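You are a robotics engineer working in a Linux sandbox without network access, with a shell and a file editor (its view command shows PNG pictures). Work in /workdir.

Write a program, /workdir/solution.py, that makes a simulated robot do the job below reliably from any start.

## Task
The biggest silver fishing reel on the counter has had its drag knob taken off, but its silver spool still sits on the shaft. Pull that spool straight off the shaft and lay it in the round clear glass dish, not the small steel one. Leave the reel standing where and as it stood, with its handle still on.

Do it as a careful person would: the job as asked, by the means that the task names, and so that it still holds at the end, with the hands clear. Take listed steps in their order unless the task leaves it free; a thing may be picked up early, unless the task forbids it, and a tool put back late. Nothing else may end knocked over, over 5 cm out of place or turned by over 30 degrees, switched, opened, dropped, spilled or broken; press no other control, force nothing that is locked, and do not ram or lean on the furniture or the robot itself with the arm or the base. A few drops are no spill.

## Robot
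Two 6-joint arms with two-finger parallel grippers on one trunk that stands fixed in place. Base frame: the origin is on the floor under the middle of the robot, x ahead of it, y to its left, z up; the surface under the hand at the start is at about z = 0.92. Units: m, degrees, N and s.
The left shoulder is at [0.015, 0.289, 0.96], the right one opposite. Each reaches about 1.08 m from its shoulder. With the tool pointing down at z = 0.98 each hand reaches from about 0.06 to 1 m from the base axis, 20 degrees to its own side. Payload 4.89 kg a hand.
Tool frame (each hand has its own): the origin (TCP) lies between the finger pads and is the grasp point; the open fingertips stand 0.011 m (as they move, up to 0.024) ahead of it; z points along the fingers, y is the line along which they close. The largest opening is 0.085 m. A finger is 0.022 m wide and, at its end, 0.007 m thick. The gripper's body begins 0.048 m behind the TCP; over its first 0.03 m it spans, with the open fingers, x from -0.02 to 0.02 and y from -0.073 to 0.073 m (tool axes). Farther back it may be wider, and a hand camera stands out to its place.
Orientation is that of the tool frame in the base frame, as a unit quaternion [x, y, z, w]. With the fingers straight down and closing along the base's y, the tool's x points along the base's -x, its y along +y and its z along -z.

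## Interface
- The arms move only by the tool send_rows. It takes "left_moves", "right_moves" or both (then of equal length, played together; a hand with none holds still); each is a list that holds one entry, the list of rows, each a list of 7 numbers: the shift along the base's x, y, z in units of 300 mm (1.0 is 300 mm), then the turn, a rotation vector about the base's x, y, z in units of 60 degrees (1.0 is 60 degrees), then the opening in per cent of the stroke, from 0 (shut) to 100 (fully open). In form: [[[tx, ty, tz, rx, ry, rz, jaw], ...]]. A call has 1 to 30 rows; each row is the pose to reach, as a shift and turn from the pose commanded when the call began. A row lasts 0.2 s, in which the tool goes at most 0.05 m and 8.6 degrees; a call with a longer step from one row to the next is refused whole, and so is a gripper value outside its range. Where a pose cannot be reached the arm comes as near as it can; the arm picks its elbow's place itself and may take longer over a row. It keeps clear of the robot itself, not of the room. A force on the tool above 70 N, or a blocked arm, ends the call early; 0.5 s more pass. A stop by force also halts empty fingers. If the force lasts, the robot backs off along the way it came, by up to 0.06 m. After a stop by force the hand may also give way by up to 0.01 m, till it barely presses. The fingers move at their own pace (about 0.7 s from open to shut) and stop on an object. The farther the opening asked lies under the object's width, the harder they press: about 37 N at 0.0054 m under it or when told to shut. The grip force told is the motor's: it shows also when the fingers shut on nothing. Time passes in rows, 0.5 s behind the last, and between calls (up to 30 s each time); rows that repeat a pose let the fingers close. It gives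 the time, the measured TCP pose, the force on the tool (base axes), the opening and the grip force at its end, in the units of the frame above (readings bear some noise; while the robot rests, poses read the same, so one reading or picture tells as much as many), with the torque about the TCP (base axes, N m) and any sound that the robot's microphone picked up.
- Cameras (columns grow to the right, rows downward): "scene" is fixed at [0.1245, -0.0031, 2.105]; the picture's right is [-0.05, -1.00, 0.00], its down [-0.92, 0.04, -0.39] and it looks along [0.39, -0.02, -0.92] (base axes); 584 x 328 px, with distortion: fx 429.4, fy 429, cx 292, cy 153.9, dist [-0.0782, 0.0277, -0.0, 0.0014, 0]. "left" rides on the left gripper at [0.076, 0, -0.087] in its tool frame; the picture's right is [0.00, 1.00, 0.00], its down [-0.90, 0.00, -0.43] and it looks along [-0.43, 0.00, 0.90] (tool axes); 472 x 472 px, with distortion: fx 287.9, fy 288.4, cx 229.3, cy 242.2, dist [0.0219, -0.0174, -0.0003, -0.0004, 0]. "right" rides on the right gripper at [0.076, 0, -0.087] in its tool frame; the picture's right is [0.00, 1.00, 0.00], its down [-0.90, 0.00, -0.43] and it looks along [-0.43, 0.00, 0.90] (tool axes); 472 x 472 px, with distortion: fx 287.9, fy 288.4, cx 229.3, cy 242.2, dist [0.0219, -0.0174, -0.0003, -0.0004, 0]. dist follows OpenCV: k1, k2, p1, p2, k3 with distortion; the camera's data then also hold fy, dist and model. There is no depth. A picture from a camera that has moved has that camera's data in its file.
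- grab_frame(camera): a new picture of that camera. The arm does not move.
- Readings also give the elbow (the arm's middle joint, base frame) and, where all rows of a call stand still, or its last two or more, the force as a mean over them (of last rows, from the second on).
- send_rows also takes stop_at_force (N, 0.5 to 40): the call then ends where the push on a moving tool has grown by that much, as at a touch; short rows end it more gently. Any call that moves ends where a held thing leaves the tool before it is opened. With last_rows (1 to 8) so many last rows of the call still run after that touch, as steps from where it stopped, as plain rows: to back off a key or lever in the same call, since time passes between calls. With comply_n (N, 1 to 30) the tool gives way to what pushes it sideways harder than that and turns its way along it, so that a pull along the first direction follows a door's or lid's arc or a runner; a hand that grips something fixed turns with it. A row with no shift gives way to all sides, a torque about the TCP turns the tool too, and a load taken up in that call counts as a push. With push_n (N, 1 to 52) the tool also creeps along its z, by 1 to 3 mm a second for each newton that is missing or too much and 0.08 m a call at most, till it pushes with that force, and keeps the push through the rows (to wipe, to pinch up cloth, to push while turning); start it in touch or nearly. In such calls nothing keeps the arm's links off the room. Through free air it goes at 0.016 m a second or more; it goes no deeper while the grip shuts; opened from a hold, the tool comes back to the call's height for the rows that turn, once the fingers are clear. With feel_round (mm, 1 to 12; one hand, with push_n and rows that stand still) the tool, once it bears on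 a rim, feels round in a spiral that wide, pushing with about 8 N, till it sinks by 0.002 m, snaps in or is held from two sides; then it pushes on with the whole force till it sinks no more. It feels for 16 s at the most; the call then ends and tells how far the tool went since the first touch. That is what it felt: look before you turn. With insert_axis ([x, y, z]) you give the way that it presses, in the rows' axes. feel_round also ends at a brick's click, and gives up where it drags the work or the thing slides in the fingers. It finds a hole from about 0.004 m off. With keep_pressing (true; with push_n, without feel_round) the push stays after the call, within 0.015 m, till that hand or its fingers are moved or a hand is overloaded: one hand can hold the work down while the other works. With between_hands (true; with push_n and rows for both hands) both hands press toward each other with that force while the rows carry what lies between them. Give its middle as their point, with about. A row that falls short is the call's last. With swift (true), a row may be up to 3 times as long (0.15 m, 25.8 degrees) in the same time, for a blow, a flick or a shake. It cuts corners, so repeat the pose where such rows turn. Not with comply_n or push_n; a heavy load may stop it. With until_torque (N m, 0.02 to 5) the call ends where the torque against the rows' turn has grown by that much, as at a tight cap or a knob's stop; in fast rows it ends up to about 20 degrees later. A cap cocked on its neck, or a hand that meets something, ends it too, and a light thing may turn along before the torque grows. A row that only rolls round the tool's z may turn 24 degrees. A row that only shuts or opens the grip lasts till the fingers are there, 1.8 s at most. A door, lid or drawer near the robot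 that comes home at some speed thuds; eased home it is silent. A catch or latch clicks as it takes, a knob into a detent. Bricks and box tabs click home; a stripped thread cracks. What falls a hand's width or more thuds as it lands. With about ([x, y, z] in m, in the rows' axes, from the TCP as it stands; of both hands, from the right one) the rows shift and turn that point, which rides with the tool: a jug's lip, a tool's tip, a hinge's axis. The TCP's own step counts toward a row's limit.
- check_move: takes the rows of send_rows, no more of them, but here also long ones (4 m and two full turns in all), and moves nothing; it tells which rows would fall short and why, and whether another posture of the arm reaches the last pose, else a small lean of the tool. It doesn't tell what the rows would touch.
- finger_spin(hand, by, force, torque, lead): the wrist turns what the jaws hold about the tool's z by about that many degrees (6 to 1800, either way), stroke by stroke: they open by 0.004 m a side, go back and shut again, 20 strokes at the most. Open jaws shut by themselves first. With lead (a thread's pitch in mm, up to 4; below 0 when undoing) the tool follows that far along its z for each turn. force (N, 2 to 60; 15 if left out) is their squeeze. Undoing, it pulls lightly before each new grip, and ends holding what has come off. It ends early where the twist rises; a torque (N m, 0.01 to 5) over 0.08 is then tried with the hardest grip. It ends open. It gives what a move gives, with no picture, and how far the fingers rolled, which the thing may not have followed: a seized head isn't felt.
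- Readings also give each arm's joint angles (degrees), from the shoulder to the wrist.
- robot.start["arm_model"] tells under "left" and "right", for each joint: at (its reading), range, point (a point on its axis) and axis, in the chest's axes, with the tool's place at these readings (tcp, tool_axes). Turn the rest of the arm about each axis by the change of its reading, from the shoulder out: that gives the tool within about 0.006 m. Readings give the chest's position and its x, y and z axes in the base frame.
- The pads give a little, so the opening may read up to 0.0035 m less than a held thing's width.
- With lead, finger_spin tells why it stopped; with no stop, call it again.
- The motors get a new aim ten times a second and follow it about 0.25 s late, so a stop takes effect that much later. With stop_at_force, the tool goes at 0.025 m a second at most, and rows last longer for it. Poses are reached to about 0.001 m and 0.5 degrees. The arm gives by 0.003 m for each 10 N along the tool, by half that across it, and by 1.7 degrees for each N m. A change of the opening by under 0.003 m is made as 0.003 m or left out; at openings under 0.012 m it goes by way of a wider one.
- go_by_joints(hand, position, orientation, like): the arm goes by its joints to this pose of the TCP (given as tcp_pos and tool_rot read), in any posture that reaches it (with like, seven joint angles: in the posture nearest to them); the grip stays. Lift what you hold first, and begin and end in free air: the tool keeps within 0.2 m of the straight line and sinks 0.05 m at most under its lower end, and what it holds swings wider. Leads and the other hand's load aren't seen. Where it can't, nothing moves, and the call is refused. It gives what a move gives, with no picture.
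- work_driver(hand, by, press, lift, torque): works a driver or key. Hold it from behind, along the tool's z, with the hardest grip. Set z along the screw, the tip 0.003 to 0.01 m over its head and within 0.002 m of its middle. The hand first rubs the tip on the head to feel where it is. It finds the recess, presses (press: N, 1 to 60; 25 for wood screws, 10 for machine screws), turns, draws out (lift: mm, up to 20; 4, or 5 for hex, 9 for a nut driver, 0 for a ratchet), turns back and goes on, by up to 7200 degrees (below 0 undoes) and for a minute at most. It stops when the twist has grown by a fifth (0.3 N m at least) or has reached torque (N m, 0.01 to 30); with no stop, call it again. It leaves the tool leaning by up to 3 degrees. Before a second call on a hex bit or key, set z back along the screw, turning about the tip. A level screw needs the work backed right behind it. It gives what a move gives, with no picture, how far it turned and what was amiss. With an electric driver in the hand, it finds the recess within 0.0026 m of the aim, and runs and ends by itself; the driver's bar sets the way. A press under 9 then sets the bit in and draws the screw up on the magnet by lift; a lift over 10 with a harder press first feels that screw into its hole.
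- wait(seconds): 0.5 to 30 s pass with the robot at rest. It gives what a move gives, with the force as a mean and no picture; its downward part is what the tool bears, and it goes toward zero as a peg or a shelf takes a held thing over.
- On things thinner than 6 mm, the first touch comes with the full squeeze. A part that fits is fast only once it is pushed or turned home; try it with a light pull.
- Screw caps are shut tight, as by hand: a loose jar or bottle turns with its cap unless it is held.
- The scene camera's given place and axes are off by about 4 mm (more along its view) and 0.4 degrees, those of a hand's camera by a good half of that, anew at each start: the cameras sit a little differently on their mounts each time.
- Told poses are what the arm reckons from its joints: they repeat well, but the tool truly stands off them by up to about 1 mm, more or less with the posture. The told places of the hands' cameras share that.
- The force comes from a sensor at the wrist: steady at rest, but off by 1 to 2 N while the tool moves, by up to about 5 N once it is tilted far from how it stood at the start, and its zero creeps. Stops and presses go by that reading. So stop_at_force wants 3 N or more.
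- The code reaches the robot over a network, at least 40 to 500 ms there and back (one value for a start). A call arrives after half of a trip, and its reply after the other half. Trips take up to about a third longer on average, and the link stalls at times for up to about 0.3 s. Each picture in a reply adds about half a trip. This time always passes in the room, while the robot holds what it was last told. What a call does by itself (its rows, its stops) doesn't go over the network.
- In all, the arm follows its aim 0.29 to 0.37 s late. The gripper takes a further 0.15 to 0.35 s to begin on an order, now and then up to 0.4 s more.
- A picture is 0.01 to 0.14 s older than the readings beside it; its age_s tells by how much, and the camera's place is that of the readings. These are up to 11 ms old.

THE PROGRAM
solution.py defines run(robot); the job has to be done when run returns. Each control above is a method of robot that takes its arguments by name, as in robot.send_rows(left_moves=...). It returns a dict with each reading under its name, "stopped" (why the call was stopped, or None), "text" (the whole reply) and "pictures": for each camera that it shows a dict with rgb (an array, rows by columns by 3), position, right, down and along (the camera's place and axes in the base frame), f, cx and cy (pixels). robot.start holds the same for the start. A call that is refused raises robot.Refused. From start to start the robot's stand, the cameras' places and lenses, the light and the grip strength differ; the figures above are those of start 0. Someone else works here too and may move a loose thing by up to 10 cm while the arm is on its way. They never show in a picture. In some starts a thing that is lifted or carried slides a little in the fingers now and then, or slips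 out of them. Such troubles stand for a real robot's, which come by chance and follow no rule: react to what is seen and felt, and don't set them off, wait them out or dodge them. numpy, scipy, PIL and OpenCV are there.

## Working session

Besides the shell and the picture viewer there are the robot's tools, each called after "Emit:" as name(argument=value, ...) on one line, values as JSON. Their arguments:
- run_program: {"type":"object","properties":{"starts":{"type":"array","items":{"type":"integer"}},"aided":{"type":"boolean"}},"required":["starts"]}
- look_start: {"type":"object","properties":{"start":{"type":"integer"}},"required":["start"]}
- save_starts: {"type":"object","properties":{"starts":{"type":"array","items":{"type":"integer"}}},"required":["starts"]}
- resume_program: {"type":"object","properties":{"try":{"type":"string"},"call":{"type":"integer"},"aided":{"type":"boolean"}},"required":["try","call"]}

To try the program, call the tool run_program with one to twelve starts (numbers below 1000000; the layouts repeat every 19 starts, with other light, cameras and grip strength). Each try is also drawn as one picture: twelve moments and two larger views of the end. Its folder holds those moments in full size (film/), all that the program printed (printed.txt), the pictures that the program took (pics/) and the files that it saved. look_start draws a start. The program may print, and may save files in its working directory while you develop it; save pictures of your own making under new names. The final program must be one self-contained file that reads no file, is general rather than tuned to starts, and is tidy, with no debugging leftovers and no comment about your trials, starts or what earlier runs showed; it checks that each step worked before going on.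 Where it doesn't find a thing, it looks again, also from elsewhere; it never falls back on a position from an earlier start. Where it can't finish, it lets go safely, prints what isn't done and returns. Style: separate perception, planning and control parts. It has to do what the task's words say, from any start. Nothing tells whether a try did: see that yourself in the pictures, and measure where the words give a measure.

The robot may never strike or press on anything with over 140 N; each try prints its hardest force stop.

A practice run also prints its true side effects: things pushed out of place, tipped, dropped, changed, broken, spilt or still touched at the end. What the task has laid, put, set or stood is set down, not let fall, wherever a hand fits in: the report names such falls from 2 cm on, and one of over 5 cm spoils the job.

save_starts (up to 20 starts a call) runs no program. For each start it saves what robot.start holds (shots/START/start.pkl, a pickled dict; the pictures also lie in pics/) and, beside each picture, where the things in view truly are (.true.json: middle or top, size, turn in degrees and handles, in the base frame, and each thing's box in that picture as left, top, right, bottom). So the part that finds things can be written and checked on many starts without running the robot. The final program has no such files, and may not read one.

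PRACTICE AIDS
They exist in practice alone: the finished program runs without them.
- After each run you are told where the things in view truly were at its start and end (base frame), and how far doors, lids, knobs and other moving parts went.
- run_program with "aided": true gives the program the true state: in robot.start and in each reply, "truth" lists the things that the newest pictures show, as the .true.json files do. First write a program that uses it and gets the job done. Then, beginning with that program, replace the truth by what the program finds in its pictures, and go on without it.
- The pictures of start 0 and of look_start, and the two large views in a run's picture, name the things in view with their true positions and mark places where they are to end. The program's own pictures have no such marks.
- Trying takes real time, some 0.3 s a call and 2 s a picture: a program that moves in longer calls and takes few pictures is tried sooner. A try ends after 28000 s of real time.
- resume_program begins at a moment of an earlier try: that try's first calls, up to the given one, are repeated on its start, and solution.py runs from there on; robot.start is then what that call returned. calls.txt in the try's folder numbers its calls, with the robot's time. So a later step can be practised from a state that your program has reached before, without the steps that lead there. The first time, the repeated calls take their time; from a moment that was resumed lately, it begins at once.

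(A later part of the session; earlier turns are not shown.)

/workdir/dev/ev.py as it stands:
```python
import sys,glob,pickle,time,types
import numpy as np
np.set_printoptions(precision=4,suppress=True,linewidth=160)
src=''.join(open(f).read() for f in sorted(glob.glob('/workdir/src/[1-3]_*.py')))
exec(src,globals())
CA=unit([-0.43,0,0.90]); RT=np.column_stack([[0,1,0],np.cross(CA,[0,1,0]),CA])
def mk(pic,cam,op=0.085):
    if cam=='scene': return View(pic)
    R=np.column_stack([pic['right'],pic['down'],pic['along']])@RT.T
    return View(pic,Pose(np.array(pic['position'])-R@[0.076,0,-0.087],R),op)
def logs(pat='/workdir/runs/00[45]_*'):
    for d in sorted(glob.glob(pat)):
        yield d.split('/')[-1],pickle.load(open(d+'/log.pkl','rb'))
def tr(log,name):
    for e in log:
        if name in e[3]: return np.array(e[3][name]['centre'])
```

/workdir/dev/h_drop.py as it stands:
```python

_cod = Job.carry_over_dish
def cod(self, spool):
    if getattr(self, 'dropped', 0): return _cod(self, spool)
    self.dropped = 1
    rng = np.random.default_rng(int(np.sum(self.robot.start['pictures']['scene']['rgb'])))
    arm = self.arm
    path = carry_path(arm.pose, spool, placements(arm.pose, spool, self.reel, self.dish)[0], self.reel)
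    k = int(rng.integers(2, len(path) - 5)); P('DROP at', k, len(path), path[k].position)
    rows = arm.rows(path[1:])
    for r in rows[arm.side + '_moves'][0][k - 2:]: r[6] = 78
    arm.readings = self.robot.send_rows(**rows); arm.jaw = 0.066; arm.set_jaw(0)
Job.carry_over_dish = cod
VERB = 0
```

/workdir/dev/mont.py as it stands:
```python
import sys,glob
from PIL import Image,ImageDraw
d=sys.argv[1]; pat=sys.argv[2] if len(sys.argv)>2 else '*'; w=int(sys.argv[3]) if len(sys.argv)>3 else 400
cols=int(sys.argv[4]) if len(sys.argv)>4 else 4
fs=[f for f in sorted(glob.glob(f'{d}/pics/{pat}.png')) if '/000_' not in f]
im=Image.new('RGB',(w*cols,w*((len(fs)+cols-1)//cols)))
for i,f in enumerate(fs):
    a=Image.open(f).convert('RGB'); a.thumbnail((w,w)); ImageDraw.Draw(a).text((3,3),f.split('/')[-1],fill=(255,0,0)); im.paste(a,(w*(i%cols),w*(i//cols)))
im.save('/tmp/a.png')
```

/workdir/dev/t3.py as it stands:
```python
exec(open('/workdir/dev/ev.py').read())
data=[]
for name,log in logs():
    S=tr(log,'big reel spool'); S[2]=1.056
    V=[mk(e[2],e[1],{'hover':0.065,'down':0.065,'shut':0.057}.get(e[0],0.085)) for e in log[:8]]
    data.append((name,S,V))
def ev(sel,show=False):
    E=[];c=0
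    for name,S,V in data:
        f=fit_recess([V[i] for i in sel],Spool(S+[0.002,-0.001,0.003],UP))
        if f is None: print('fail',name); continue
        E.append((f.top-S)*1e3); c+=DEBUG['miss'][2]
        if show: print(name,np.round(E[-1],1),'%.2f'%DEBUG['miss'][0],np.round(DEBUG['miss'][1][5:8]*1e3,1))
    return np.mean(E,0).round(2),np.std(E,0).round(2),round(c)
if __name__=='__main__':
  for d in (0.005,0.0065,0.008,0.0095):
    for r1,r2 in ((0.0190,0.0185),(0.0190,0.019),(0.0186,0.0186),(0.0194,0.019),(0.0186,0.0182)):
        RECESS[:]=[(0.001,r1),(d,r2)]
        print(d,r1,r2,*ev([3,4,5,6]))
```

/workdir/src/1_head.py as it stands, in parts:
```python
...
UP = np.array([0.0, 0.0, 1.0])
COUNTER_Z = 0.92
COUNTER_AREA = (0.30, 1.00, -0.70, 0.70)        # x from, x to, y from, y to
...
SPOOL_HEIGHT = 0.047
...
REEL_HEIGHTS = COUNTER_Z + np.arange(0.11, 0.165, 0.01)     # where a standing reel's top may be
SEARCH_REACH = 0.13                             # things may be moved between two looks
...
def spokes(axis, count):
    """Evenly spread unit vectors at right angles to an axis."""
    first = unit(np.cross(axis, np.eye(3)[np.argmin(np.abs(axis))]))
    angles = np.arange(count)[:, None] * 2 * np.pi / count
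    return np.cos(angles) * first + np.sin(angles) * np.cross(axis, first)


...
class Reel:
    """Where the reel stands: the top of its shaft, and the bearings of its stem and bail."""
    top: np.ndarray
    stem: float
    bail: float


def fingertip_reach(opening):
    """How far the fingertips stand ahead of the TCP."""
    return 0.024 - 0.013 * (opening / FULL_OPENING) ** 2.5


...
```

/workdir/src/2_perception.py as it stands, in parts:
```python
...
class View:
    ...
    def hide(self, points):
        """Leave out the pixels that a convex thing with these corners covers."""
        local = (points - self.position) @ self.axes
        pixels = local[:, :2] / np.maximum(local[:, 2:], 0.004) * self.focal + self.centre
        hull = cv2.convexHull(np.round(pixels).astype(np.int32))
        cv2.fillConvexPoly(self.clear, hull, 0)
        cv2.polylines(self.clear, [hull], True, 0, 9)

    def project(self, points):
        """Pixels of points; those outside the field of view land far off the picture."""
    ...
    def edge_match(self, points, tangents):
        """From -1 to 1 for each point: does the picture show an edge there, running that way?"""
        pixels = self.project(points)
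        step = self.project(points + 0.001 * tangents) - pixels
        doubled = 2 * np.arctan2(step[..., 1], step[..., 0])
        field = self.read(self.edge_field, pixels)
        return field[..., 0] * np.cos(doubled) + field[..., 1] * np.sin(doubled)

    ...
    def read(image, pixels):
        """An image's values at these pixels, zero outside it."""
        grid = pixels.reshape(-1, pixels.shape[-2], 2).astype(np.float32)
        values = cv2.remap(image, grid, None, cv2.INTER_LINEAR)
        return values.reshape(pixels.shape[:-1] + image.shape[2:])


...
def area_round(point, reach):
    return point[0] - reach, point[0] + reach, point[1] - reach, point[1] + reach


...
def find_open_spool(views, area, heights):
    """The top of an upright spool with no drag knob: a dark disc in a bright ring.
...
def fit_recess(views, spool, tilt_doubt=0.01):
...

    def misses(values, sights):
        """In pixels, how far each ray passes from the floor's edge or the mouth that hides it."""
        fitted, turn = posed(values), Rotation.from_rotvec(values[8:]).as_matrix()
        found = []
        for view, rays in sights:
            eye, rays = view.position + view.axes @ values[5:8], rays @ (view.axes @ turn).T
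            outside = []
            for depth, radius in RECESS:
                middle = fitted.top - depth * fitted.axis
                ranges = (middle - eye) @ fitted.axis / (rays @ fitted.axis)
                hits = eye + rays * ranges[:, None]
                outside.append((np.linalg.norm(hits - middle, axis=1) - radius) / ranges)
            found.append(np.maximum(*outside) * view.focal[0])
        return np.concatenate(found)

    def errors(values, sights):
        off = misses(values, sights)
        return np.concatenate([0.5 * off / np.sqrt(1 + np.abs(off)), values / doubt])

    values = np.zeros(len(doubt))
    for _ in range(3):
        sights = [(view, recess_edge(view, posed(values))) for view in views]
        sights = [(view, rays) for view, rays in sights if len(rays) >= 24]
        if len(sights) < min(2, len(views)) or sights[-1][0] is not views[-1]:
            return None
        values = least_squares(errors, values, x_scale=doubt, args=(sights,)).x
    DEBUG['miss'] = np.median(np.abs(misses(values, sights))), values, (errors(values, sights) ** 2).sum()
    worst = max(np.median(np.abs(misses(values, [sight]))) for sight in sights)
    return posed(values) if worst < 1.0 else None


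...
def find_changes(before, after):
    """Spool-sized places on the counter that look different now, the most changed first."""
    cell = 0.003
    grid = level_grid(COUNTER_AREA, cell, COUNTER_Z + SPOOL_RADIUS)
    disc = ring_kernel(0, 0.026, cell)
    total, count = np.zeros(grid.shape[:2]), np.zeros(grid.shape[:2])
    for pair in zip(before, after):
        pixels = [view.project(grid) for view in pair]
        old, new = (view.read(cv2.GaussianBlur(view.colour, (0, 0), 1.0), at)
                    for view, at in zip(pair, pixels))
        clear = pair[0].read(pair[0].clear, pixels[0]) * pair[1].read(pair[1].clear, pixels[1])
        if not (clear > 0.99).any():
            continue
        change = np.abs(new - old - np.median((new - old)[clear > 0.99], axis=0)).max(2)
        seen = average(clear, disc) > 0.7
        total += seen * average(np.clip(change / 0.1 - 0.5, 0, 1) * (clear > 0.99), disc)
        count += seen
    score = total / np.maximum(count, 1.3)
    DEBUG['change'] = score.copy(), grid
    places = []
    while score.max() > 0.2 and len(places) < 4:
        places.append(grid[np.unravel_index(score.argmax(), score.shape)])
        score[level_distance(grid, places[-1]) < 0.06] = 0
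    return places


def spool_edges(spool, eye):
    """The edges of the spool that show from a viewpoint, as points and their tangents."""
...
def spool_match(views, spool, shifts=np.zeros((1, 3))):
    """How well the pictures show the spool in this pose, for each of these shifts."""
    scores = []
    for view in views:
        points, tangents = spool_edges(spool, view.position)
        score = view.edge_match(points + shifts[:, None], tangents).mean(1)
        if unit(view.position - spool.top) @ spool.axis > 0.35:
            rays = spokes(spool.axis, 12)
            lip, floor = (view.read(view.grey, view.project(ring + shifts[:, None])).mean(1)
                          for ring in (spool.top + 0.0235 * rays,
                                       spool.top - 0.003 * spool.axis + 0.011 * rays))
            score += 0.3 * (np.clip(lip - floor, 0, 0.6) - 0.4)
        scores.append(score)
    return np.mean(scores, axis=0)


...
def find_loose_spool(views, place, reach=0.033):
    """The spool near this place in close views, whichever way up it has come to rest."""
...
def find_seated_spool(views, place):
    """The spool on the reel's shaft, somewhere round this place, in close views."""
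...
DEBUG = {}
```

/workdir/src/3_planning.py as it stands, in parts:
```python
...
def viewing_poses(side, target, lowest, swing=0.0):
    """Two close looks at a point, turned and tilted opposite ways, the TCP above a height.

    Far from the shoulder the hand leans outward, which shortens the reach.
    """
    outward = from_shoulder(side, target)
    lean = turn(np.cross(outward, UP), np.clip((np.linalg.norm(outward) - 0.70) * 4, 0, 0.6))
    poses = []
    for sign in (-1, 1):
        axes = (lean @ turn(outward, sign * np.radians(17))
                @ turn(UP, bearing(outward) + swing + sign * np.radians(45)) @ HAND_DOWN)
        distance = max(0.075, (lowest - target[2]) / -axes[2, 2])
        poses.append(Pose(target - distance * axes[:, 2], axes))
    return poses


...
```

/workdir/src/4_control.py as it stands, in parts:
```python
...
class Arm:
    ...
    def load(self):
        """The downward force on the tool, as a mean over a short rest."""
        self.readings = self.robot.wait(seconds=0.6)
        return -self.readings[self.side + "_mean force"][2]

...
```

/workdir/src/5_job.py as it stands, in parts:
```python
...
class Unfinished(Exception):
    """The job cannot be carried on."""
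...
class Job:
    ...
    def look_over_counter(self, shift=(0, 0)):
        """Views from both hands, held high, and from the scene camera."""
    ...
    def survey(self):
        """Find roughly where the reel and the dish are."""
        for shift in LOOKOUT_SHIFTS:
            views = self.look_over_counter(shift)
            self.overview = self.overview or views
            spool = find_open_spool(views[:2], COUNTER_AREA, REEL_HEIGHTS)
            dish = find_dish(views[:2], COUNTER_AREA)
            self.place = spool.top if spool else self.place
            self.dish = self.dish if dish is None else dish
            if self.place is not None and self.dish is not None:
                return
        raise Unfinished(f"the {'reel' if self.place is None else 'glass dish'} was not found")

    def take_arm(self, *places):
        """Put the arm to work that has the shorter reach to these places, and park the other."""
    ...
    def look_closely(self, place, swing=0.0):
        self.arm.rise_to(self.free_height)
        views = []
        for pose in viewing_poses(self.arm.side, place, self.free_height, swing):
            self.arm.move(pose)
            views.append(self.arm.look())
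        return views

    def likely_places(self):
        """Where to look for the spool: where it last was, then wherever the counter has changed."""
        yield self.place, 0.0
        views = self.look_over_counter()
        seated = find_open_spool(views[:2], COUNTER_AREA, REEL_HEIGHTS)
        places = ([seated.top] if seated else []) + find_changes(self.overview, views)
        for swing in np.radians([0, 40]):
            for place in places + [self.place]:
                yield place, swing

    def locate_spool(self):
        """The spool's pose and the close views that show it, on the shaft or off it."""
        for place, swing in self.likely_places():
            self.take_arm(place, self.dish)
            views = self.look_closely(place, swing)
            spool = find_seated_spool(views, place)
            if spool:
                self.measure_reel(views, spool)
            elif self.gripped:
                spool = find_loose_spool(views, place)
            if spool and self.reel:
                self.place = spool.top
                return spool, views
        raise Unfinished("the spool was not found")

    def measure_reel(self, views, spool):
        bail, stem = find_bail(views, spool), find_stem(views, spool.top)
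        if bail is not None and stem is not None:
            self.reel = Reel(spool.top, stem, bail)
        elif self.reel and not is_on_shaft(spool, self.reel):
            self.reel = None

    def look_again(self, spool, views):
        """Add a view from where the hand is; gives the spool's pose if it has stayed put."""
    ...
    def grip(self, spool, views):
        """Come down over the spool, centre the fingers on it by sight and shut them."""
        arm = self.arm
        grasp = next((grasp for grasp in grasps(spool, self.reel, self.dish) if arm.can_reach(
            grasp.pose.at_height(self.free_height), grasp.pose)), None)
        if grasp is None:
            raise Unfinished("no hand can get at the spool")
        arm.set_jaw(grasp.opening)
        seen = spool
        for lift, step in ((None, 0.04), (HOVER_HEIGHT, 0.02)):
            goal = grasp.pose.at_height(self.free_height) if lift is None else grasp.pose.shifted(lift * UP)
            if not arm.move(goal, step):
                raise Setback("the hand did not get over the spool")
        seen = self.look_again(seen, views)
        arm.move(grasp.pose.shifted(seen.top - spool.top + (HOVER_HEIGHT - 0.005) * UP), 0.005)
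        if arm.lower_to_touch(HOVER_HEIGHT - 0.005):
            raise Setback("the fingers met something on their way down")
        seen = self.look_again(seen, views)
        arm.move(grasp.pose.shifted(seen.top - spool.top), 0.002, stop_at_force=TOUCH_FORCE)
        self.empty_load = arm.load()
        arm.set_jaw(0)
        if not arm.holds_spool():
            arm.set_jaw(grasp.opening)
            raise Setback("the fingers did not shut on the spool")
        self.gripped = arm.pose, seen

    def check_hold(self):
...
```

View /tmp/a.png

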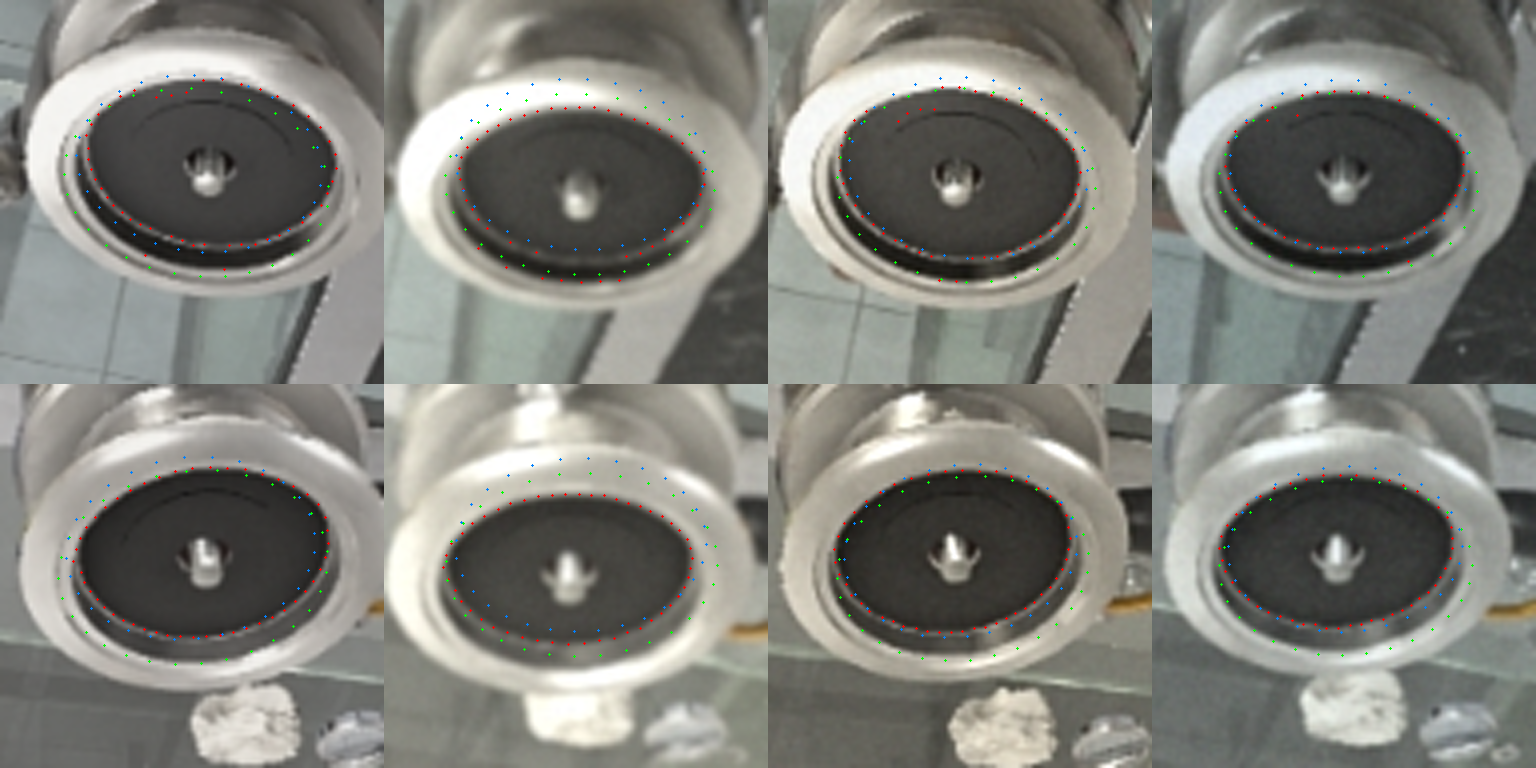

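```bash
cd /workdir && python3 - <<'EOF'
def sub(p,a,b):
    s=open(p).read(); assert s.count(a)==1,(p,a,s.count(a)); open(p,'w').write(s.replace(a,b))
P2='/workdir/src/2_perception.py'; P3='/workdir/src/3_planning.py'; P5='/workdir/src/5_job.py'; P1='/workdir/src/1_head.py'
sub(P2,'''        """In pixels, how far each ray passes from the floor's edge or the mouth that hides it."""
''','''        """In pixels, how far each ray passes from the edge of the floor or of the mouth.

        The mouth hides the floor's near edge; on the far side the wall may mirror the floor.
        """
''')
sub(P2,'''            found.append(np.maximum(*outside) * view.focal[0])
''','''            mouth, floor = outside[0], np.maximum(*outside)
            found.append(np.where(np.abs(mouth) < np.abs(floor), mouth, floor) * view.focal[0])
''')
sub(P2,'''    scores = []
    for view in views:
        points, tangents = spool_edges(spool, view.position)
        score = view.edge_match(points + shifts[:, None], tangents).mean(1)
''','''    total, count = 0, 0
    for view in views:
        points, tangents = spool_edges(spool, view.position)
        points = points + shifts[:, None]
        seen = view.read(view.clear, view.project(points)).mean(1)
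        total += view.edge_match(points, tangents).mean(1)
        count += seen
''')
sub(P2,'''            score += 0.3 * (np.clip(lip - floor, 0, 0.6) - 0.4)
        scores.append(score)
    return np.mean(scores, axis=0)
''','''            total += 0.3 * seen * (np.clip(lip - floor, 0, 0.6) - 0.4)
    return total / np.maximum(count, 0.7 * len(views))
''')
sub(P3,"- 0.70) * 4","- 0.74) * 4")
sub(P3,"np.radians(17))","np.radians(12))")
sub(P1,'''    stem: float
    bail: float
''','''    stem: float
    bail: float

    def outline(self):
        """Points round its rotor and body."""
        return np.vstack([self.top - depth * UP + radius * spokes(UP, 12)
                          for depth, radius in ((0.02, 0.03), (0.07, 0.034), (0.13, 0.012))])
''')
a='''    def likely_places(self):'''
s=open(P5).read(); i=s.index(a); j=s.index('    def measure_reel')
s=s[:i]+'''    def likely_places(self):
        """Where to look for the spool: where it last was, then wherever the counter has changed."""
        if self.place is not None:
            yield self.place, 0.0
        for swing in np.radians([0, 45, -45]):
            views = self.look_over_counter()
            area = area_round(self.reel.top, SEARCH_REACH) if self.reel else COUNTER_AREA
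            seated = find_open_spool(views[:2], area, REEL_HEIGHTS)
            if seated:
                yield seated.top, swing
            if self.gripped:
                for place in find_changes(self.overview, views):
                    yield place, swing

    def locate_spool(self):
        """The spool's pose and the close views that show it, on the shaft or off it."""
        for place, swing in self.likely_places():
            self.take_arm(place, self.dish)
            views = self.look_closely(place, swing)
            if place[2] > COUNTER_Z + 1.5 * SPOOL_HEIGHT:
                spool = find_seated_spool(views, place)
                if spool:
                    self.measure_reel(views, spool)
            else:
                for view in views:
                    view.hide(self.reel.outline())
                spool = find_loose_spool(views, place)
            if spool and self.reel:
                self.place = spool.middle
                return spool, views
        raise Unfinished("the spool was not found")

'''+s[j:]
s=s.replace("        self.place = spool.top\n        return spool, view\n","        return spool, view\n")
s=s.replace("        self.gripped = arm.pose, seen\n","        self.gripped, self.place = (arm.pose, seen), None\n")
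open(P5,'w').write(s)
EOF
cat > dev/t8.py <<'EOF'
exec(open('/workdir/dev/ev.py').read())
import sys
for name,log in logs(sys.argv[1]):
    S=tr(log,'big reel spool'); S[2]=1.056
    V=[mk(e[2],e[1]) for e in log[3:5]]
    f=find_seated_spool(V,S+[.004,0,-.006]); print(name,None if f is None else (np.round((f.top-S)*1e3,1),f.axis),'%.2f'%DEBUG['miss'][0])
log=pickle.load(open('/workdir/runs/011_start1/log.pkl','rb'))
A=[mk(log[i][2],log[i][1]) for i in (1,2,0)];B=[mk(log[i][2],log[i][1]) for i in (6,7,5)]
print([e[1] for e in log[:9]]); print(find_changes(A,B))
cv2.imwrite('/tmp/a.png',np.hstack([cv2.resize(np.clip(np.abs(a.colour-b.colour)*600,0,255).astype(np.uint8),(472,472)) for a,b in zip(A,B)]))
EOF
python3 dev/t8.py '/workdir/runs/011_*'; python3 - <<'EOF'
__name__='x'
exec(open('/workdir/dev/t3.py').read())
print(ev([3,4,5,6]),ev([3,4]))
EOF
```

```text
011_start0 (array([ 0.4,  0.8, -0.5]), array([-0.0001, -0.0003,  1.    ])) 0.17
011_start1 (array([ 1.5,  0. , -0.1]), array([ 0.005 , -0.0017,  1.    ])) 0.36
011_start3 (array([-0.6, -3. , -4.3]), array([0.119 , 0.0545, 0.9914])) 0.85
011_start4 None 0.92
['scene', 'left', 'right', 'left', 'left', 'scene', 'left', 'right', 'left']
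[array([0.807, 0.518, 0.949])]
fail 004_start3
fail 004_start4
fail 005_start10
fail 005_start10
(array([0.39, 0.34, 0.97]), array([0.63, 0.67, 2.77]), 113) (array([ 0.56,  0.14, -4.88]), array([0.75, 0.73, 7.75]), 150)
```

View /tmp/a.png

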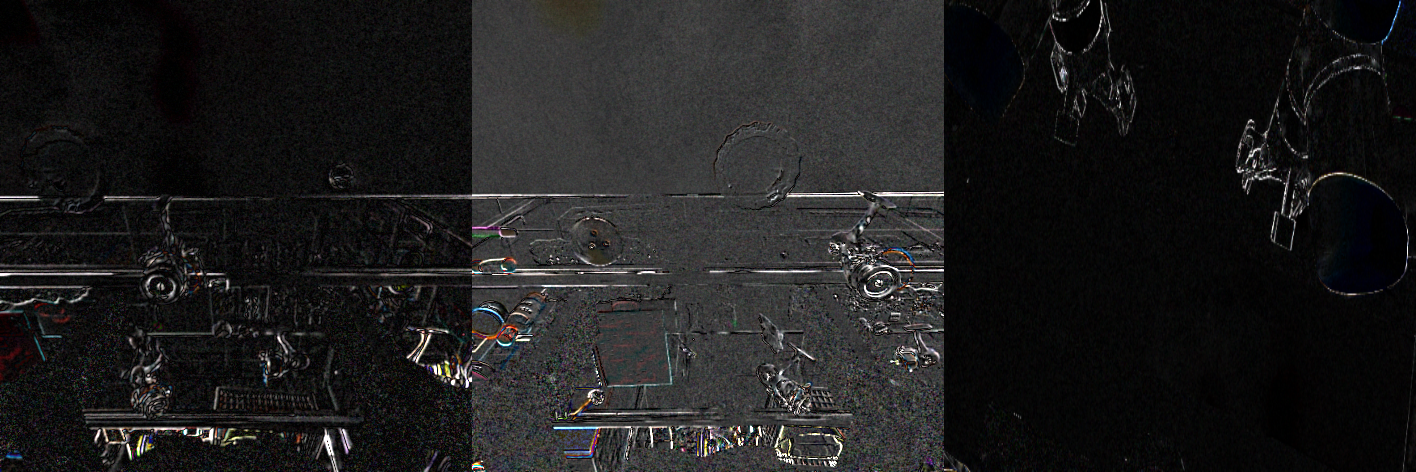

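```bash
cd /workdir && cat > dev/sub.py <<'EOF'
def sub(p,a,b):
    s=open(p).read(); assert s.count(a)==1,(p,a,s.count(a)); open(p,'w').write(s.replace(a,b))
def between(p,a,b,new):
    s=open(p).read(); i=s.index(a); j=s.index(b,i); open(p,'w').write(s[:i]+new+s[j:])
P1,P2,P3,P4,P5=['/workdir/src/'+n for n in ('1_head.py','2_perception.py','3_planning.py','4_control.py','5_job.py')]
EOF
python3 - <<'EOF'
exec(open('/workdir/dev/sub.py').read())
sub(P2,"    def misses(values, sights):","    def misses(values, sights, mirrored=True):")
sub(P2,"            found.append(np.where(np.abs(mouth) < np.abs(floor), mouth, floor) * view.focal[0])",
"            nearer = np.where(mirrored & (np.abs(mouth) < np.abs(floor)), mouth, floor)\n            found.append(nearer * view.focal[0])")
sub(P2,"    def errors(values, sights):\n        off = misses(values, sights)","    def errors(values, sights, mirrored=True):\n        off = misses(values, sights, mirrored)")
sub(P2,"    for _ in range(3):\n        sights","    for mirrored in (False, False, True, True):\n        sights")
sub(P2,"args=(sights,)).x","args=(sights, mirrored)).x")
sub(P2,'''        change = np.abs(new - old - np.median((new - old)[clear > 0.99], axis=0)).max(2)
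''','''        new -= np.median((new - old)[clear > 0.99], axis=0)
        change = np.maximum(new - cv2.dilate(old, None), cv2.erode(old, None) - new).max(2)
''')
sub(P2,"np.clip(change / 0.1 - 0.5, 0, 1)","np.clip(change / 0.08 - 0.5, 0, 1)")
EOF
python3 dev/t8.py '/workdir/runs/011_*'; python3 - <<'EOF'
__name__='x'
exec(open('/workdir/dev/t3.py').read())
print(ev([3,4,5,6]),ev([3,4]))
EOF
dev/build.sh h_drop.py trace.py
```

```text
011_start0 (array([ 0.4,  0.8, -0.5]), array([0.0005, 0.0002, 1.    ])) 0.18
011_start1 None 1.08
011_start3 (array([-0.7, -0.7, -0.5]), array([0.0008, 0.0006, 1.    ])) 0.12
011_start4 (array([ 0.2, -0.6, -1.5]), array([0.0014, 0.0004, 1.    ])) 0.11
['scene', 'left', 'right', 'left', 'left', 'scene', 'left', 'right', 'left']
[]
(array([0.42, 0.21, 0.83]), array([0.67, 0.68, 2.56]), 143) (array([0.46, 0.18, 0.6 ]), array([0.73, 0.69, 2.57]), 96)
```

Emit:
run_program(starts=[0,1,4,6], aided=true)

```text
start 0: the program ran to its end; ended at 159 s after 82 calls; force stops 0; side effects: reel big tipped; reel big was pushed out of place; picture: runs/012_start0/film.png
truly, at the start (base frame, m): big reel middle [0.646, 0.025, 0.988], turned -90.0 degrees; big reel bail middle [0.67, 0.031, 1.039], turned to -0.0 degrees (shut 0.0, open 140.0); glass parts dish middle [0.555, -0.133, 0.93], turned -90.0 degrees; big reel spool middle [0.688, 0.025, 1.033], turned -90.0 degrees; big reel rotor middle [0.688, 0.025, 1.007], turned to -4.5 degrees (shut 0.0, open 360.0); big reel drag knob middle [0.565, 0.3, 0.929], turned -90.0 degrees; big reel handle middle [0.712, 0.048, 0.964], turned 180.0 degrees; big reel screw cap middle [0.682, 0.007, 0.957], turned -1.0 degrees; big reel handle grip middle [0.74, 0.103,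 0.97], turned to 1.5 degrees (shut 0.0, open 360.0); steel washer dish middle [0.68, -0.4, 0.927], turned -90.0 degrees
truly, at the end (base frame, m): big reel middle [0.612, 0.1, 0.963], turned -106.0 degrees; big reel anti-reverse switch middle [0.681, 0.084, 0.973], turned to 0.1 degrees (shut 0.0, open 50.0); big reel screw cap middle [0.65, 0.066, 0.966], turned -68.0 degrees; big reel rotor middle [0.647, 0.113, 0.991], turned to -7.0 degrees (shut 0.0, open 360.0); big reel bail middle [0.623, 0.138, 1.003], turned to -0.0 degrees (shut 0.0, open 140.0); big reel handle middle [0.685, 0.101, 0.954], turned 125.0 degrees; big reel handle grip middle [0.721, 0.147, 0.933], turned to 1.9 degrees (shut 0.0, open 360.0); big reel spool middle [0.549, -0.129, 0.952], turned 2.0 degrees; glass parts dish middle [0.555, -0.132, 0.93], turned -90.0 degrees; crumpled tissue middle [0.88, 0.106, 0.928]; twisted tissue middle [0.903, -0.071, 0.928]; small reel bail middle [0.977, -0.035, 1.01], turned to -0.0 degrees (shut 0.0, open 140.0); stripped reel drag knob middle [0.887, 0.151, 0.927], turned -55.0 degrees; small reel drag knob middle [0.991, -0.02, 1.022], turned -129.0 degrees; small reel spool middle [0.993, -0.033, 1.004], turned -129.0 degrees; spool washer middle [0.899, 0.176, 0.92], turned -90.0 degrees
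truly, parts that move: big reel bail turns from 0 (shut) to 140 (open) degrees: -0 at the start, -0 to -0 on the way, -0 at the end; big reel rotor turns from 0 (shut) to 360 (open) degrees: -4.5 at the start, -7 to -4.3 on the way, -7 at the end; big reel handle grip turns from 0 (shut) to 360 (open) degrees: 1.5 at the start, 1.5 to 2 on the way, 1.9 at the end; small reel bail turns from 0 (shut) to 140 (open) degrees: -0 at the start, -0 to -0 on the way, -0 at the end; small reel rotor turns from 0 (shut) to 360 (open) degrees: -1.1 at the start, -1.1 to -1.1 on the way, -1.1 at the end; stripped reel bail turns from 0 (shut) to 140 (open) degrees: -0 at the start, -0 to -0 on the way, -0 at the end; big reel anti-reverse switch turns from 0 (shut) to 50 (open) degrees: 0 at the start, 0 to 0.1 on the way, 0.1 at the end; stripped reel rotor turns from 0 (shut) to 360 (open) degrees: 0 at the start, 0 to 0 on the way, 0 at the end
Looking again: the spool slipped out of the fingers.
The spool is in the dish, but the reel does not show where and as it stood.

start 1: the program ran to its end; ended at 168 s after 87 calls; force stops 0; side effects: none; picture: runs/012_start1/film.png
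truly, at the start (base frame, m): big reel middle [0.696, 0.075, 0.988], turned -90.0 degrees; big reel bail middle [0.72, 0.081, 1.039], turned to -0.0 degrees (shut 0.0, open 140.0); big reel drag knob middle [0.615, 0.35, 0.929], turned -90.0 degrees; glass parts dish middle [0.605, -0.083, 0.93], turned -90.0 degrees; big reel spool middle [0.738, 0.075, 1.033], turned -90.0 degrees; big reel rotor middle [0.738, 0.075, 1.007], turned to -4.5 degrees (shut 0.0, open 360.0); big reel handle middle [0.762, 0.098, 0.964], turned 180.0 degrees; big reel handle grip middle [0.79, 0.153, 0.97], turned to 1.5 degrees (shut 0.0, open 360.0)
truly, at the end (base frame, m): big reel middle [0.696, 0.074, 0.988], turned -90.0 degrees; big reel bail middle [0.72, 0.081, 1.039], turned to -0.0 degrees (shut 0.0, open 140.0); big reel rotor middle [0.739, 0.074, 1.007], turned to -4.2 degrees (shut 0.0, open 360.0); big reel anti-reverse switch middle [0.764, 0.072, 0.967], turned to 0.0 degrees (shut 0.0, open 50.0); big reel screw cap middle [0.733, 0.056, 0.957], turned 0.0 degrees; big reel handle middle [0.762, 0.097, 0.964], turned 180.0 degrees; big reel handle grip middle [0.79, 0.152, 0.97], turned to 1.5 degrees (shut 0.0, open 360.0); big reel spool middle [0.607, -0.083, 0.947], turned -92.0 degrees; glass parts dish middle [0.604, -0.083, 0.93], turned -90.0 degrees; crumpled tissue middle [0.93, 0.156, 0.928]; twisted tissue middle [0.953, -0.021, 0.928]; small reel bail middle [1.027, 0.015, 1.01], turned to -0.0 degrees (shut 0.0, open 140.0); stripped reel drag knob middle [0.937, 0.201, 0.927], turned -55.0 degrees; small reel drag knob middle [1.041, 0.03, 1.022], turned -129.0 degrees; small reel spool middle [1.043, 0.017, 1.004], turned -129.0 degrees;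 small reel rotor middle [1.044, 0.005, 0.986], turned to -1.1 degrees (shut 0.0, open 360.0)
truly, parts that move: big reel bail turns from 0 (shut) to 140 (open) degrees: -0 at the start, -0 to -0 on the way, -0 at the end; big reel rotor turns from 0 (shut) to 360 (open) degrees: -4.5 at the start, -4.5 to -4.2 on the way, -4.2 at the end; big reel handle grip turns from 0 (shut) to 360 (open) degrees: 1.5 at the start, 1.5 to 1.5 on the way, 1.5 at the end; small reel bail turns from 0 (shut) to 140 (open) degrees: -0 at the start, -0 to -0 on the way, -0 at the end; small reel rotor turns from 0 (shut) to 360 (open) degrees: -1.1 at the start, -1.1 to -1.1 on the way, -1.1 at the end; stripped reel bail turns from 0 (shut) to 140 (open) degrees: -0 at the start, -0 to -0 on the way, -0 at the end; big reel anti-reverse switch turns from 0 (shut) to 50 (open) degrees: 0 at the start, 0 to 0 on the way, 0 at the end
Looking again: the spool slipped out of the fingers.
Looking again: the spool is not where it was.
Done: the spool is in the glass dish and the reel stands as it stood.

start 4: the program ran to its end; ended at 160 s after 79 calls; force stops 0; side effects: none; picture: runs/012_start4/film.png
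truly, at the start (base frame, m): big reel middle [0.696, 0.075, 0.988], turned -90.0 degrees; big reel bail middle [0.72, 0.081, 1.039], turned to -0.0 degrees (shut 0.0, open 140.0); big reel spool middle [0.738, 0.075, 1.033], turned -90.0 degrees; big reel drag knob middle [0.615, 0.35, 0.929], turned -90.0 degrees; big reel rotor middle [0.738, 0.075, 1.007], turned to -4.5 degrees (shut 0.0, open 360.0); glass parts dish middle [0.605, -0.083, 0.93], turned -90.0 degrees; big reel handle middle [0.762, 0.098, 0.964], turned 180.0 degrees; big reel screw cap middle [0.732, 0.057, 0.957], turned -1.0 degrees; big reel handle grip middle [0.79, 0.153, 0.97], turned to 1.5 degrees (shut 0.0, open 360.0)
truly, at the end (base frame, m): big reel middle [0.696, 0.074, 0.988], turned -90.0 degrees; big reel bail middle [0.72, 0.08, 1.039], turned to -0.0 degrees (shut 0.0, open 140.0); big reel rotor middle [0.739, 0.074, 1.007], turned to -4.2 degrees (shut 0.0, open 360.0); big reel anti-reverse switch middle [0.764, 0.071, 0.967], turned to 0.0 degrees (shut 0.0, open 50.0); big reel screw cap middle [0.733, 0.056, 0.957], turned 0.0 degrees; big reel handle middle [0.762, 0.097, 0.964], turned 180.0 degrees; big reel handle grip middle [0.79, 0.152, 0.97], turned to 1.5 degrees (shut 0.0, open 360.0); big reel spool middle [0.603, -0.083, 0.947], turned 94.0 degrees; glass parts dish middle [0.605, -0.083, 0.93], turned -90.0 degrees; crumpled tissue middle [0.93, 0.156, 0.928]; twisted tissue middle [0.953, -0.021, 0.928]; small reel bail middle [1.027, 0.015, 1.01], turned to -0.0 degrees (shut 0.0, open 140.0); stripped reel drag knob middle [0.937, 0.2, 0.927], turned -55.0 degrees; small reel drag knob middle [1.041, 0.03, 1.022], turned -129.0 degrees; small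 reel spool middle [1.043, 0.017, 1.004], turned -129.0 degrees; small reel rotor middle [1.044, 0.004, 0.986], turned to -1.1 degrees (shut 0.0, open 360.0)
truly, parts that move: big reel bail turns from 0 (shut) to 140 (open) degrees: -0 at the start, -0 to -0 on the way, -0 at the end; big reel rotor turns from 0 (shut) to 360 (open) degrees: -4.5 at the start, -4.5 to -4.2 on the way, -4.2 at the end; big reel handle grip turns from 0 (shut) to 360 (open) degrees: 1.5 at the start, 1.5 to 1.5 on the way, 1.5 at the end; small reel bail turns from 0 (shut) to 140 (open) degrees: -0 at the start, -0 to -0 on the way, -0 at the end; small reel rotor turns from 0 (shut) to 360 (open) degrees: -1.1 at the start, -1.1 to -1.1 on the way, -1.1 at the end; big reel anti-reverse switch turns from 0 (shut) to 50 (open) degrees: 0 at the start, 0 to 0 on the way, 0 at the end
Looking again: the spool slipped out of the fingers.
Done: the spool is in the glass dish and the reel stands as it stood.

start 6: the program ran to its end; ended at 155 s after 77 calls; force stops 0; side effects: none; picture: runs/012_start6/film.png
truly, at the start (base frame, m): big reel middle [0.646, 0.025, 0.988], turned -90.0 degrees; big reel bail middle [0.67, 0.031, 1.039], turned to -0.0 degrees (shut 0.0, open 140.0); glass parts dish middle [0.555, -0.133, 0.93], turned -90.0 degrees; big reel spool middle [0.688, 0.025, 1.033], turned -90.0 degrees; big reel rotor middle [0.688, 0.025, 1.007], turned to -4.5 degrees (shut 0.0, open 360.0); big reel drag knob middle [0.565, 0.3, 0.929], turned -90.0 degrees; big reel handle middle [0.712, 0.048, 0.964], turned 180.0 degrees; big reel screw cap middle [0.682, 0.007, 0.957], turned -1.0 degrees; big reel handle grip middle [0.74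, 0.103, 0.97], turned to 1.5 degrees (shut 0.0, open 360.0)
truly, at the end (base frame, m): big reel middle [0.646, 0.025, 0.988], turned -90.0 degrees; big reel bail middle [0.671, 0.032, 1.039], turned to -0.0 degrees (shut 0.0, open 140.0); big reel rotor middle [0.689, 0.025, 1.007], turned to -3.7 degrees (shut 0.0, open 360.0); big reel anti-reverse switch middle [0.715, 0.023, 0.967], turned to 0.0 degrees (shut 0.0, open 50.0); big reel screw cap middle [0.683, 0.007, 0.957], turned 1.0 degrees; big reel handle middle [0.712, 0.048, 0.964], turned -180.0 degrees; big reel handle grip middle [0.74, 0.104, 0.97], turned to 1.5 degrees (shut 0.0, open 360.0); big reel spool middle [0.555, -0.131, 0.947], turned -82.0 degrees; glass parts dish middle [0.555, -0.133, 0.93], turned -90.0 degrees; crumpled tissue middle [0.88, 0.106, 0.928]; twisted tissue middle [0.903, -0.071, 0.928]; small reel bail middle [0.977, -0.035, 1.01], turned to -0.0 degrees (shut 0.0, open 140.0); stripped reel drag knob middle [0.887, 0.15, 0.927], turned -55.0 degrees; small reel drag knob middle [0.991, -0.02, 1.022], turned -129.0 degrees; small reel spool middle [0.993, -0.033, 1.004], turned -129.0 degrees; spool washer middle [0.899, 0.176, 0.92], turned -90.0 degrees
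truly, parts that move: big reel bail turns from 0 (shut) to 140 (open) degrees: -0 at the start, -0 to -0 on the way, -0 at the end; big reel rotor turns from 0 (shut) to 360 (open) degrees: -4.5 at the start, -4.5 to -3.7 on the way, -3.7 at the end; big reel handle grip turns from 0 (shut) to 360 (open) degrees: 1.5 at the start, 1.5 to 1.5 on the way, 1.5 at the end; small reel bail turns from 0 (shut) to 140 (open) degrees: -0 at the start, -0 to -0 on the way, -0 at the end; small reel rotor turns from 0 (shut) to 360 (open) degrees: -1.1 at the start, -1.1 to -1.1 on the way, -1.1 at the end; stripped reel bail turns from 0 (shut) to 140 (open) degrees: -0 at the start, -0 to -0 on the way, -0 at the end; big reel anti-reverse switch turns from 0 (shut) to 50 (open) degrees: 0 at the start, 0 to 0 on the way, 0 at the end
Looking again: the spool slipped out of the fingers.
Done: the spool is in the glass dish and the reel stands as it stood.
```

```bash
cd /workdir && cat > dev/rec.sh <<'EOF'
#!/bin/bash
# trace after the drop, compact
for d in "$@"; do echo "== $d"; sed -n '/DROP/,$p' $d/trace.txt | grep -v "find_slide\|load\|find_dish" | sed "s/{'big reel spool': //; s/stopped in row.*got at/stop/" | cut -c1-150 | uniq; done
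EOF
chmod +x dev/rec.sh; dev/rec.sh runs/012_start0 runs/012_start1; python3 - <<'EOF'
import pickle
log=pickle.load(open('/workdir/runs/012_start0/log.pkl','rb'))
for i,e in enumerate(log):
    T=e[3]; print(i,e[1],T.get('big reel',{}).get('centre'),T.get('big reel spool',{}).get('centre'),end=' | ')
EOF
python3 dev/mont.py runs/012_start0 '0[4-9]*' 320 5
```

```text
== runs/012_start0
DROP at 7 24 [ 0.6918 -0.034   1.0968]
> let_go t=46 ([0.688, 0.025, 1.102], 0)}
> locate_spool t=51 ([0.688, 0.025, 1.102], 0)}
  find_open_spool None  0.1s
  find_changes [[0.663 0.101 0.949], [0.564 0.101 0.949], [ 0.843 -0.193  0.949], [0.744 0.089 0.949]]  0.2s
  find_loose_spool None [0.27, 0.18, 0.18, 0.19, 0.17] 3.5s
  find_loose_spool None [0.19, 0.2, 0.16, 0.1, 0.13] 2.7s
  find_loose_spool Spool([ 0.8409 -0.1919  0.9512] ax [-0.03  1.   -0.05]) [0.43, 0.32, 0.43, 0.24, 0.32] 3.0s
> grip t=95 ([0.84, -0.19, 0.949], 92)}
  refit_spool Spool([ 0.8403 -0.1921  0.9515] ax [-0.05  1.   -0.03])  0.6s
  refit_spool Spool([ 0.8403 -0.1922  0.9519] ax [-0.05  1.   -0.02])  0.9s
> lift t=119 ([0.84, -0.19, 0.949], 92)}
> lay_in_dish t=123 ([0.84, -0.19, 0.988], 92)}
   short right stop [ 0.5549 -0.1397  0.9595] goal [ 0.5545 -0.14    0.9476] op 0.0573
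> let_go t=135 ([0.554, -0.13, 0.953], 91)}
> confirm t=141 ([0.554, -0.13, 0.953], 91)}
  find_loose_spool Spool([ 0.5491 -0.1295  0.9541] ax [-0.03  1.   -0.05]) [0.5, 0.5, 0.31, 0.23, 0.5] 2.4s
  find_stem None 0.17 0.1s
== runs/012_start1
DROP at 16 24 [ 0.6662 -0.0407  0.9974]
> let_go t=49 ([0.739, 0.074, 1.102], 0)}
> locate_spool t=55 ([0.739, 0.074, 1.102], 0)}
  find_open_spool None  0.1s
  find_changes [[ 0.684 -0.031  0.949], [0.804 0.077 0.949], [ 0.924 -0.355  0.949], [ 0.897 -0.592  0.949]]  0.2s
  find_loose_spool Spool([ 0.6762 -0.0349  0.9435] ax [ 0.25 -0.12 -0.96]) [0.49, 0.52, 0.25, 0.22, 0.18] 3.0s
> grip t=72 ([0.671, -0.033, 0.954], 27)}
  refit_spool Spool([ 0.6761 -0.035   0.9442] ax [ 0.24 -0.14 -0.96])  0.4s
  refit_spool None  0.7s
> let_go t=90 ([0.671, -0.033, 0.954], 27)}
> locate_spool t=97 ([0.671, -0.033, 0.954], 27)}
  find_loose_spool Spool([ 0.6713 -0.0347  0.9542] ax [0.32 0.27 0.91]) [0.66, 0.37, 0.22, 0.2, 0.2] 3.9s
> grip t=104 ([0.671, -0.033, 0.954], 27)}
  fit_recess Spool([ 0.6709 -0.0333  0.9547] ax [0.34 0.28 0.9 ]) 0.59 0.1s
  fit_recess Spool([ 0.6707 -0.0333  0.9556] ax [0.35 0.28 0.89]) 0.41 0.1s
> lift t=126 ([0.671, -0.033, 0.954], 27)}
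> lay_in_dish t=131 ([0.671, -0.033, 0.994], 27)}
   short right stop [ 0.606  -0.0839  0.9551] goal [ 0.6057 -0.0838  0.9441] op 0.0572
> let_go t=142 ([0.607, -0.083, 0.948], 0)}
> confirm t=148 ([0.607, -0.083, 0.948], 0)}
  find_loose_spool Spool([ 0.6071 -0.084   0.9473] ax [-0.01 -0.02  1.  ]) [0.75, 0.58, 0.22, 0.21, 0.21] 3.1s
  find_stem 3.1678 0.42 0.1s
0 scene [0.646, 0.025, 0.988] [0.688, 0.025, 1.033] | 1 left [0.646, 0.025, 0.988] [0.688, 0.025, 1.033] | 2 right [0.646, 0.025, 0.988] [0.688, 0.025, 1.033] | 3 left [0.646, 0.025, 0.988] [0.688, 0.025, 1.033] | 4 left [0.646, 0.025, 0.988] [0.688, 0.025, 1.033] | 5 left [0.646, 0.025, 0.988] [0.688, 0.025, 1.033] | 6 left [0.646, 0.025, 0.988] [0.688, 0.025, 1.033] | 7 left [0.646, 0.025, 0.988] [0.688, 0.025, 1.102] | 8 left [0.646, 0.025, 0.988] [0.688, 0.025, 1.102] | 9 scene [0.612, 0.1, 0.963] [0.84, -0.19, 0.949] | 10 left [0.612, 0.1, 0.963] [0.84, -0.19, 0.949] | 11 right [0.612, 0.1, 0.963] [0.84, -0.19, 0.949] | 12 left [0.612, 0.1, 0.963] None | 13 left [0.612, 0.1, 0.963] [0.84, -0.19, 0.949] | 14 right [0.612, 0.1, 0.963] None | 15 right [0.612, 0.1, 0.963] None | 16 right [0.612, 0.1, 0.963] [0.84, -0.19, 0.949] | 17 right [0.612, 0.1, 0.963] [0.84, -0.19, 0.949] | 18 right [0.612, 0.1, 0.963] [0.84, -0.19, 0.949] | 19 right [0.612, 0.1, 0.963] [0.84, -0.19, 0.949] | 20 right [0.612, 0.1, 0.963] [0.84, -0.19, 0.988] | 21 right [0.612, 0.1, 0.963] [0.84, -0.19, 0.988] | 22 right [0.612, 0.1, 0.963] [0.554, -0.13, 0.987] | 23 right [0.612, 0.1, 0.963] [0.554, -0.13, 0.987] | 24 right [0.612, 0.1, 0.963] [0.554, -0.13, 0.953] | 25 right [0.612, 0.1, 0.963] [0.549, -0.129, 0.952] | 26 right [0.612, 0.1, 0.963] [0.549, -0.129, 0.952] | 27 right [0.612, 0.1, 0.963] [0.549, -0.129, 0.952] | 28 right [0.612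, 0.1, 0.963] None | 
```

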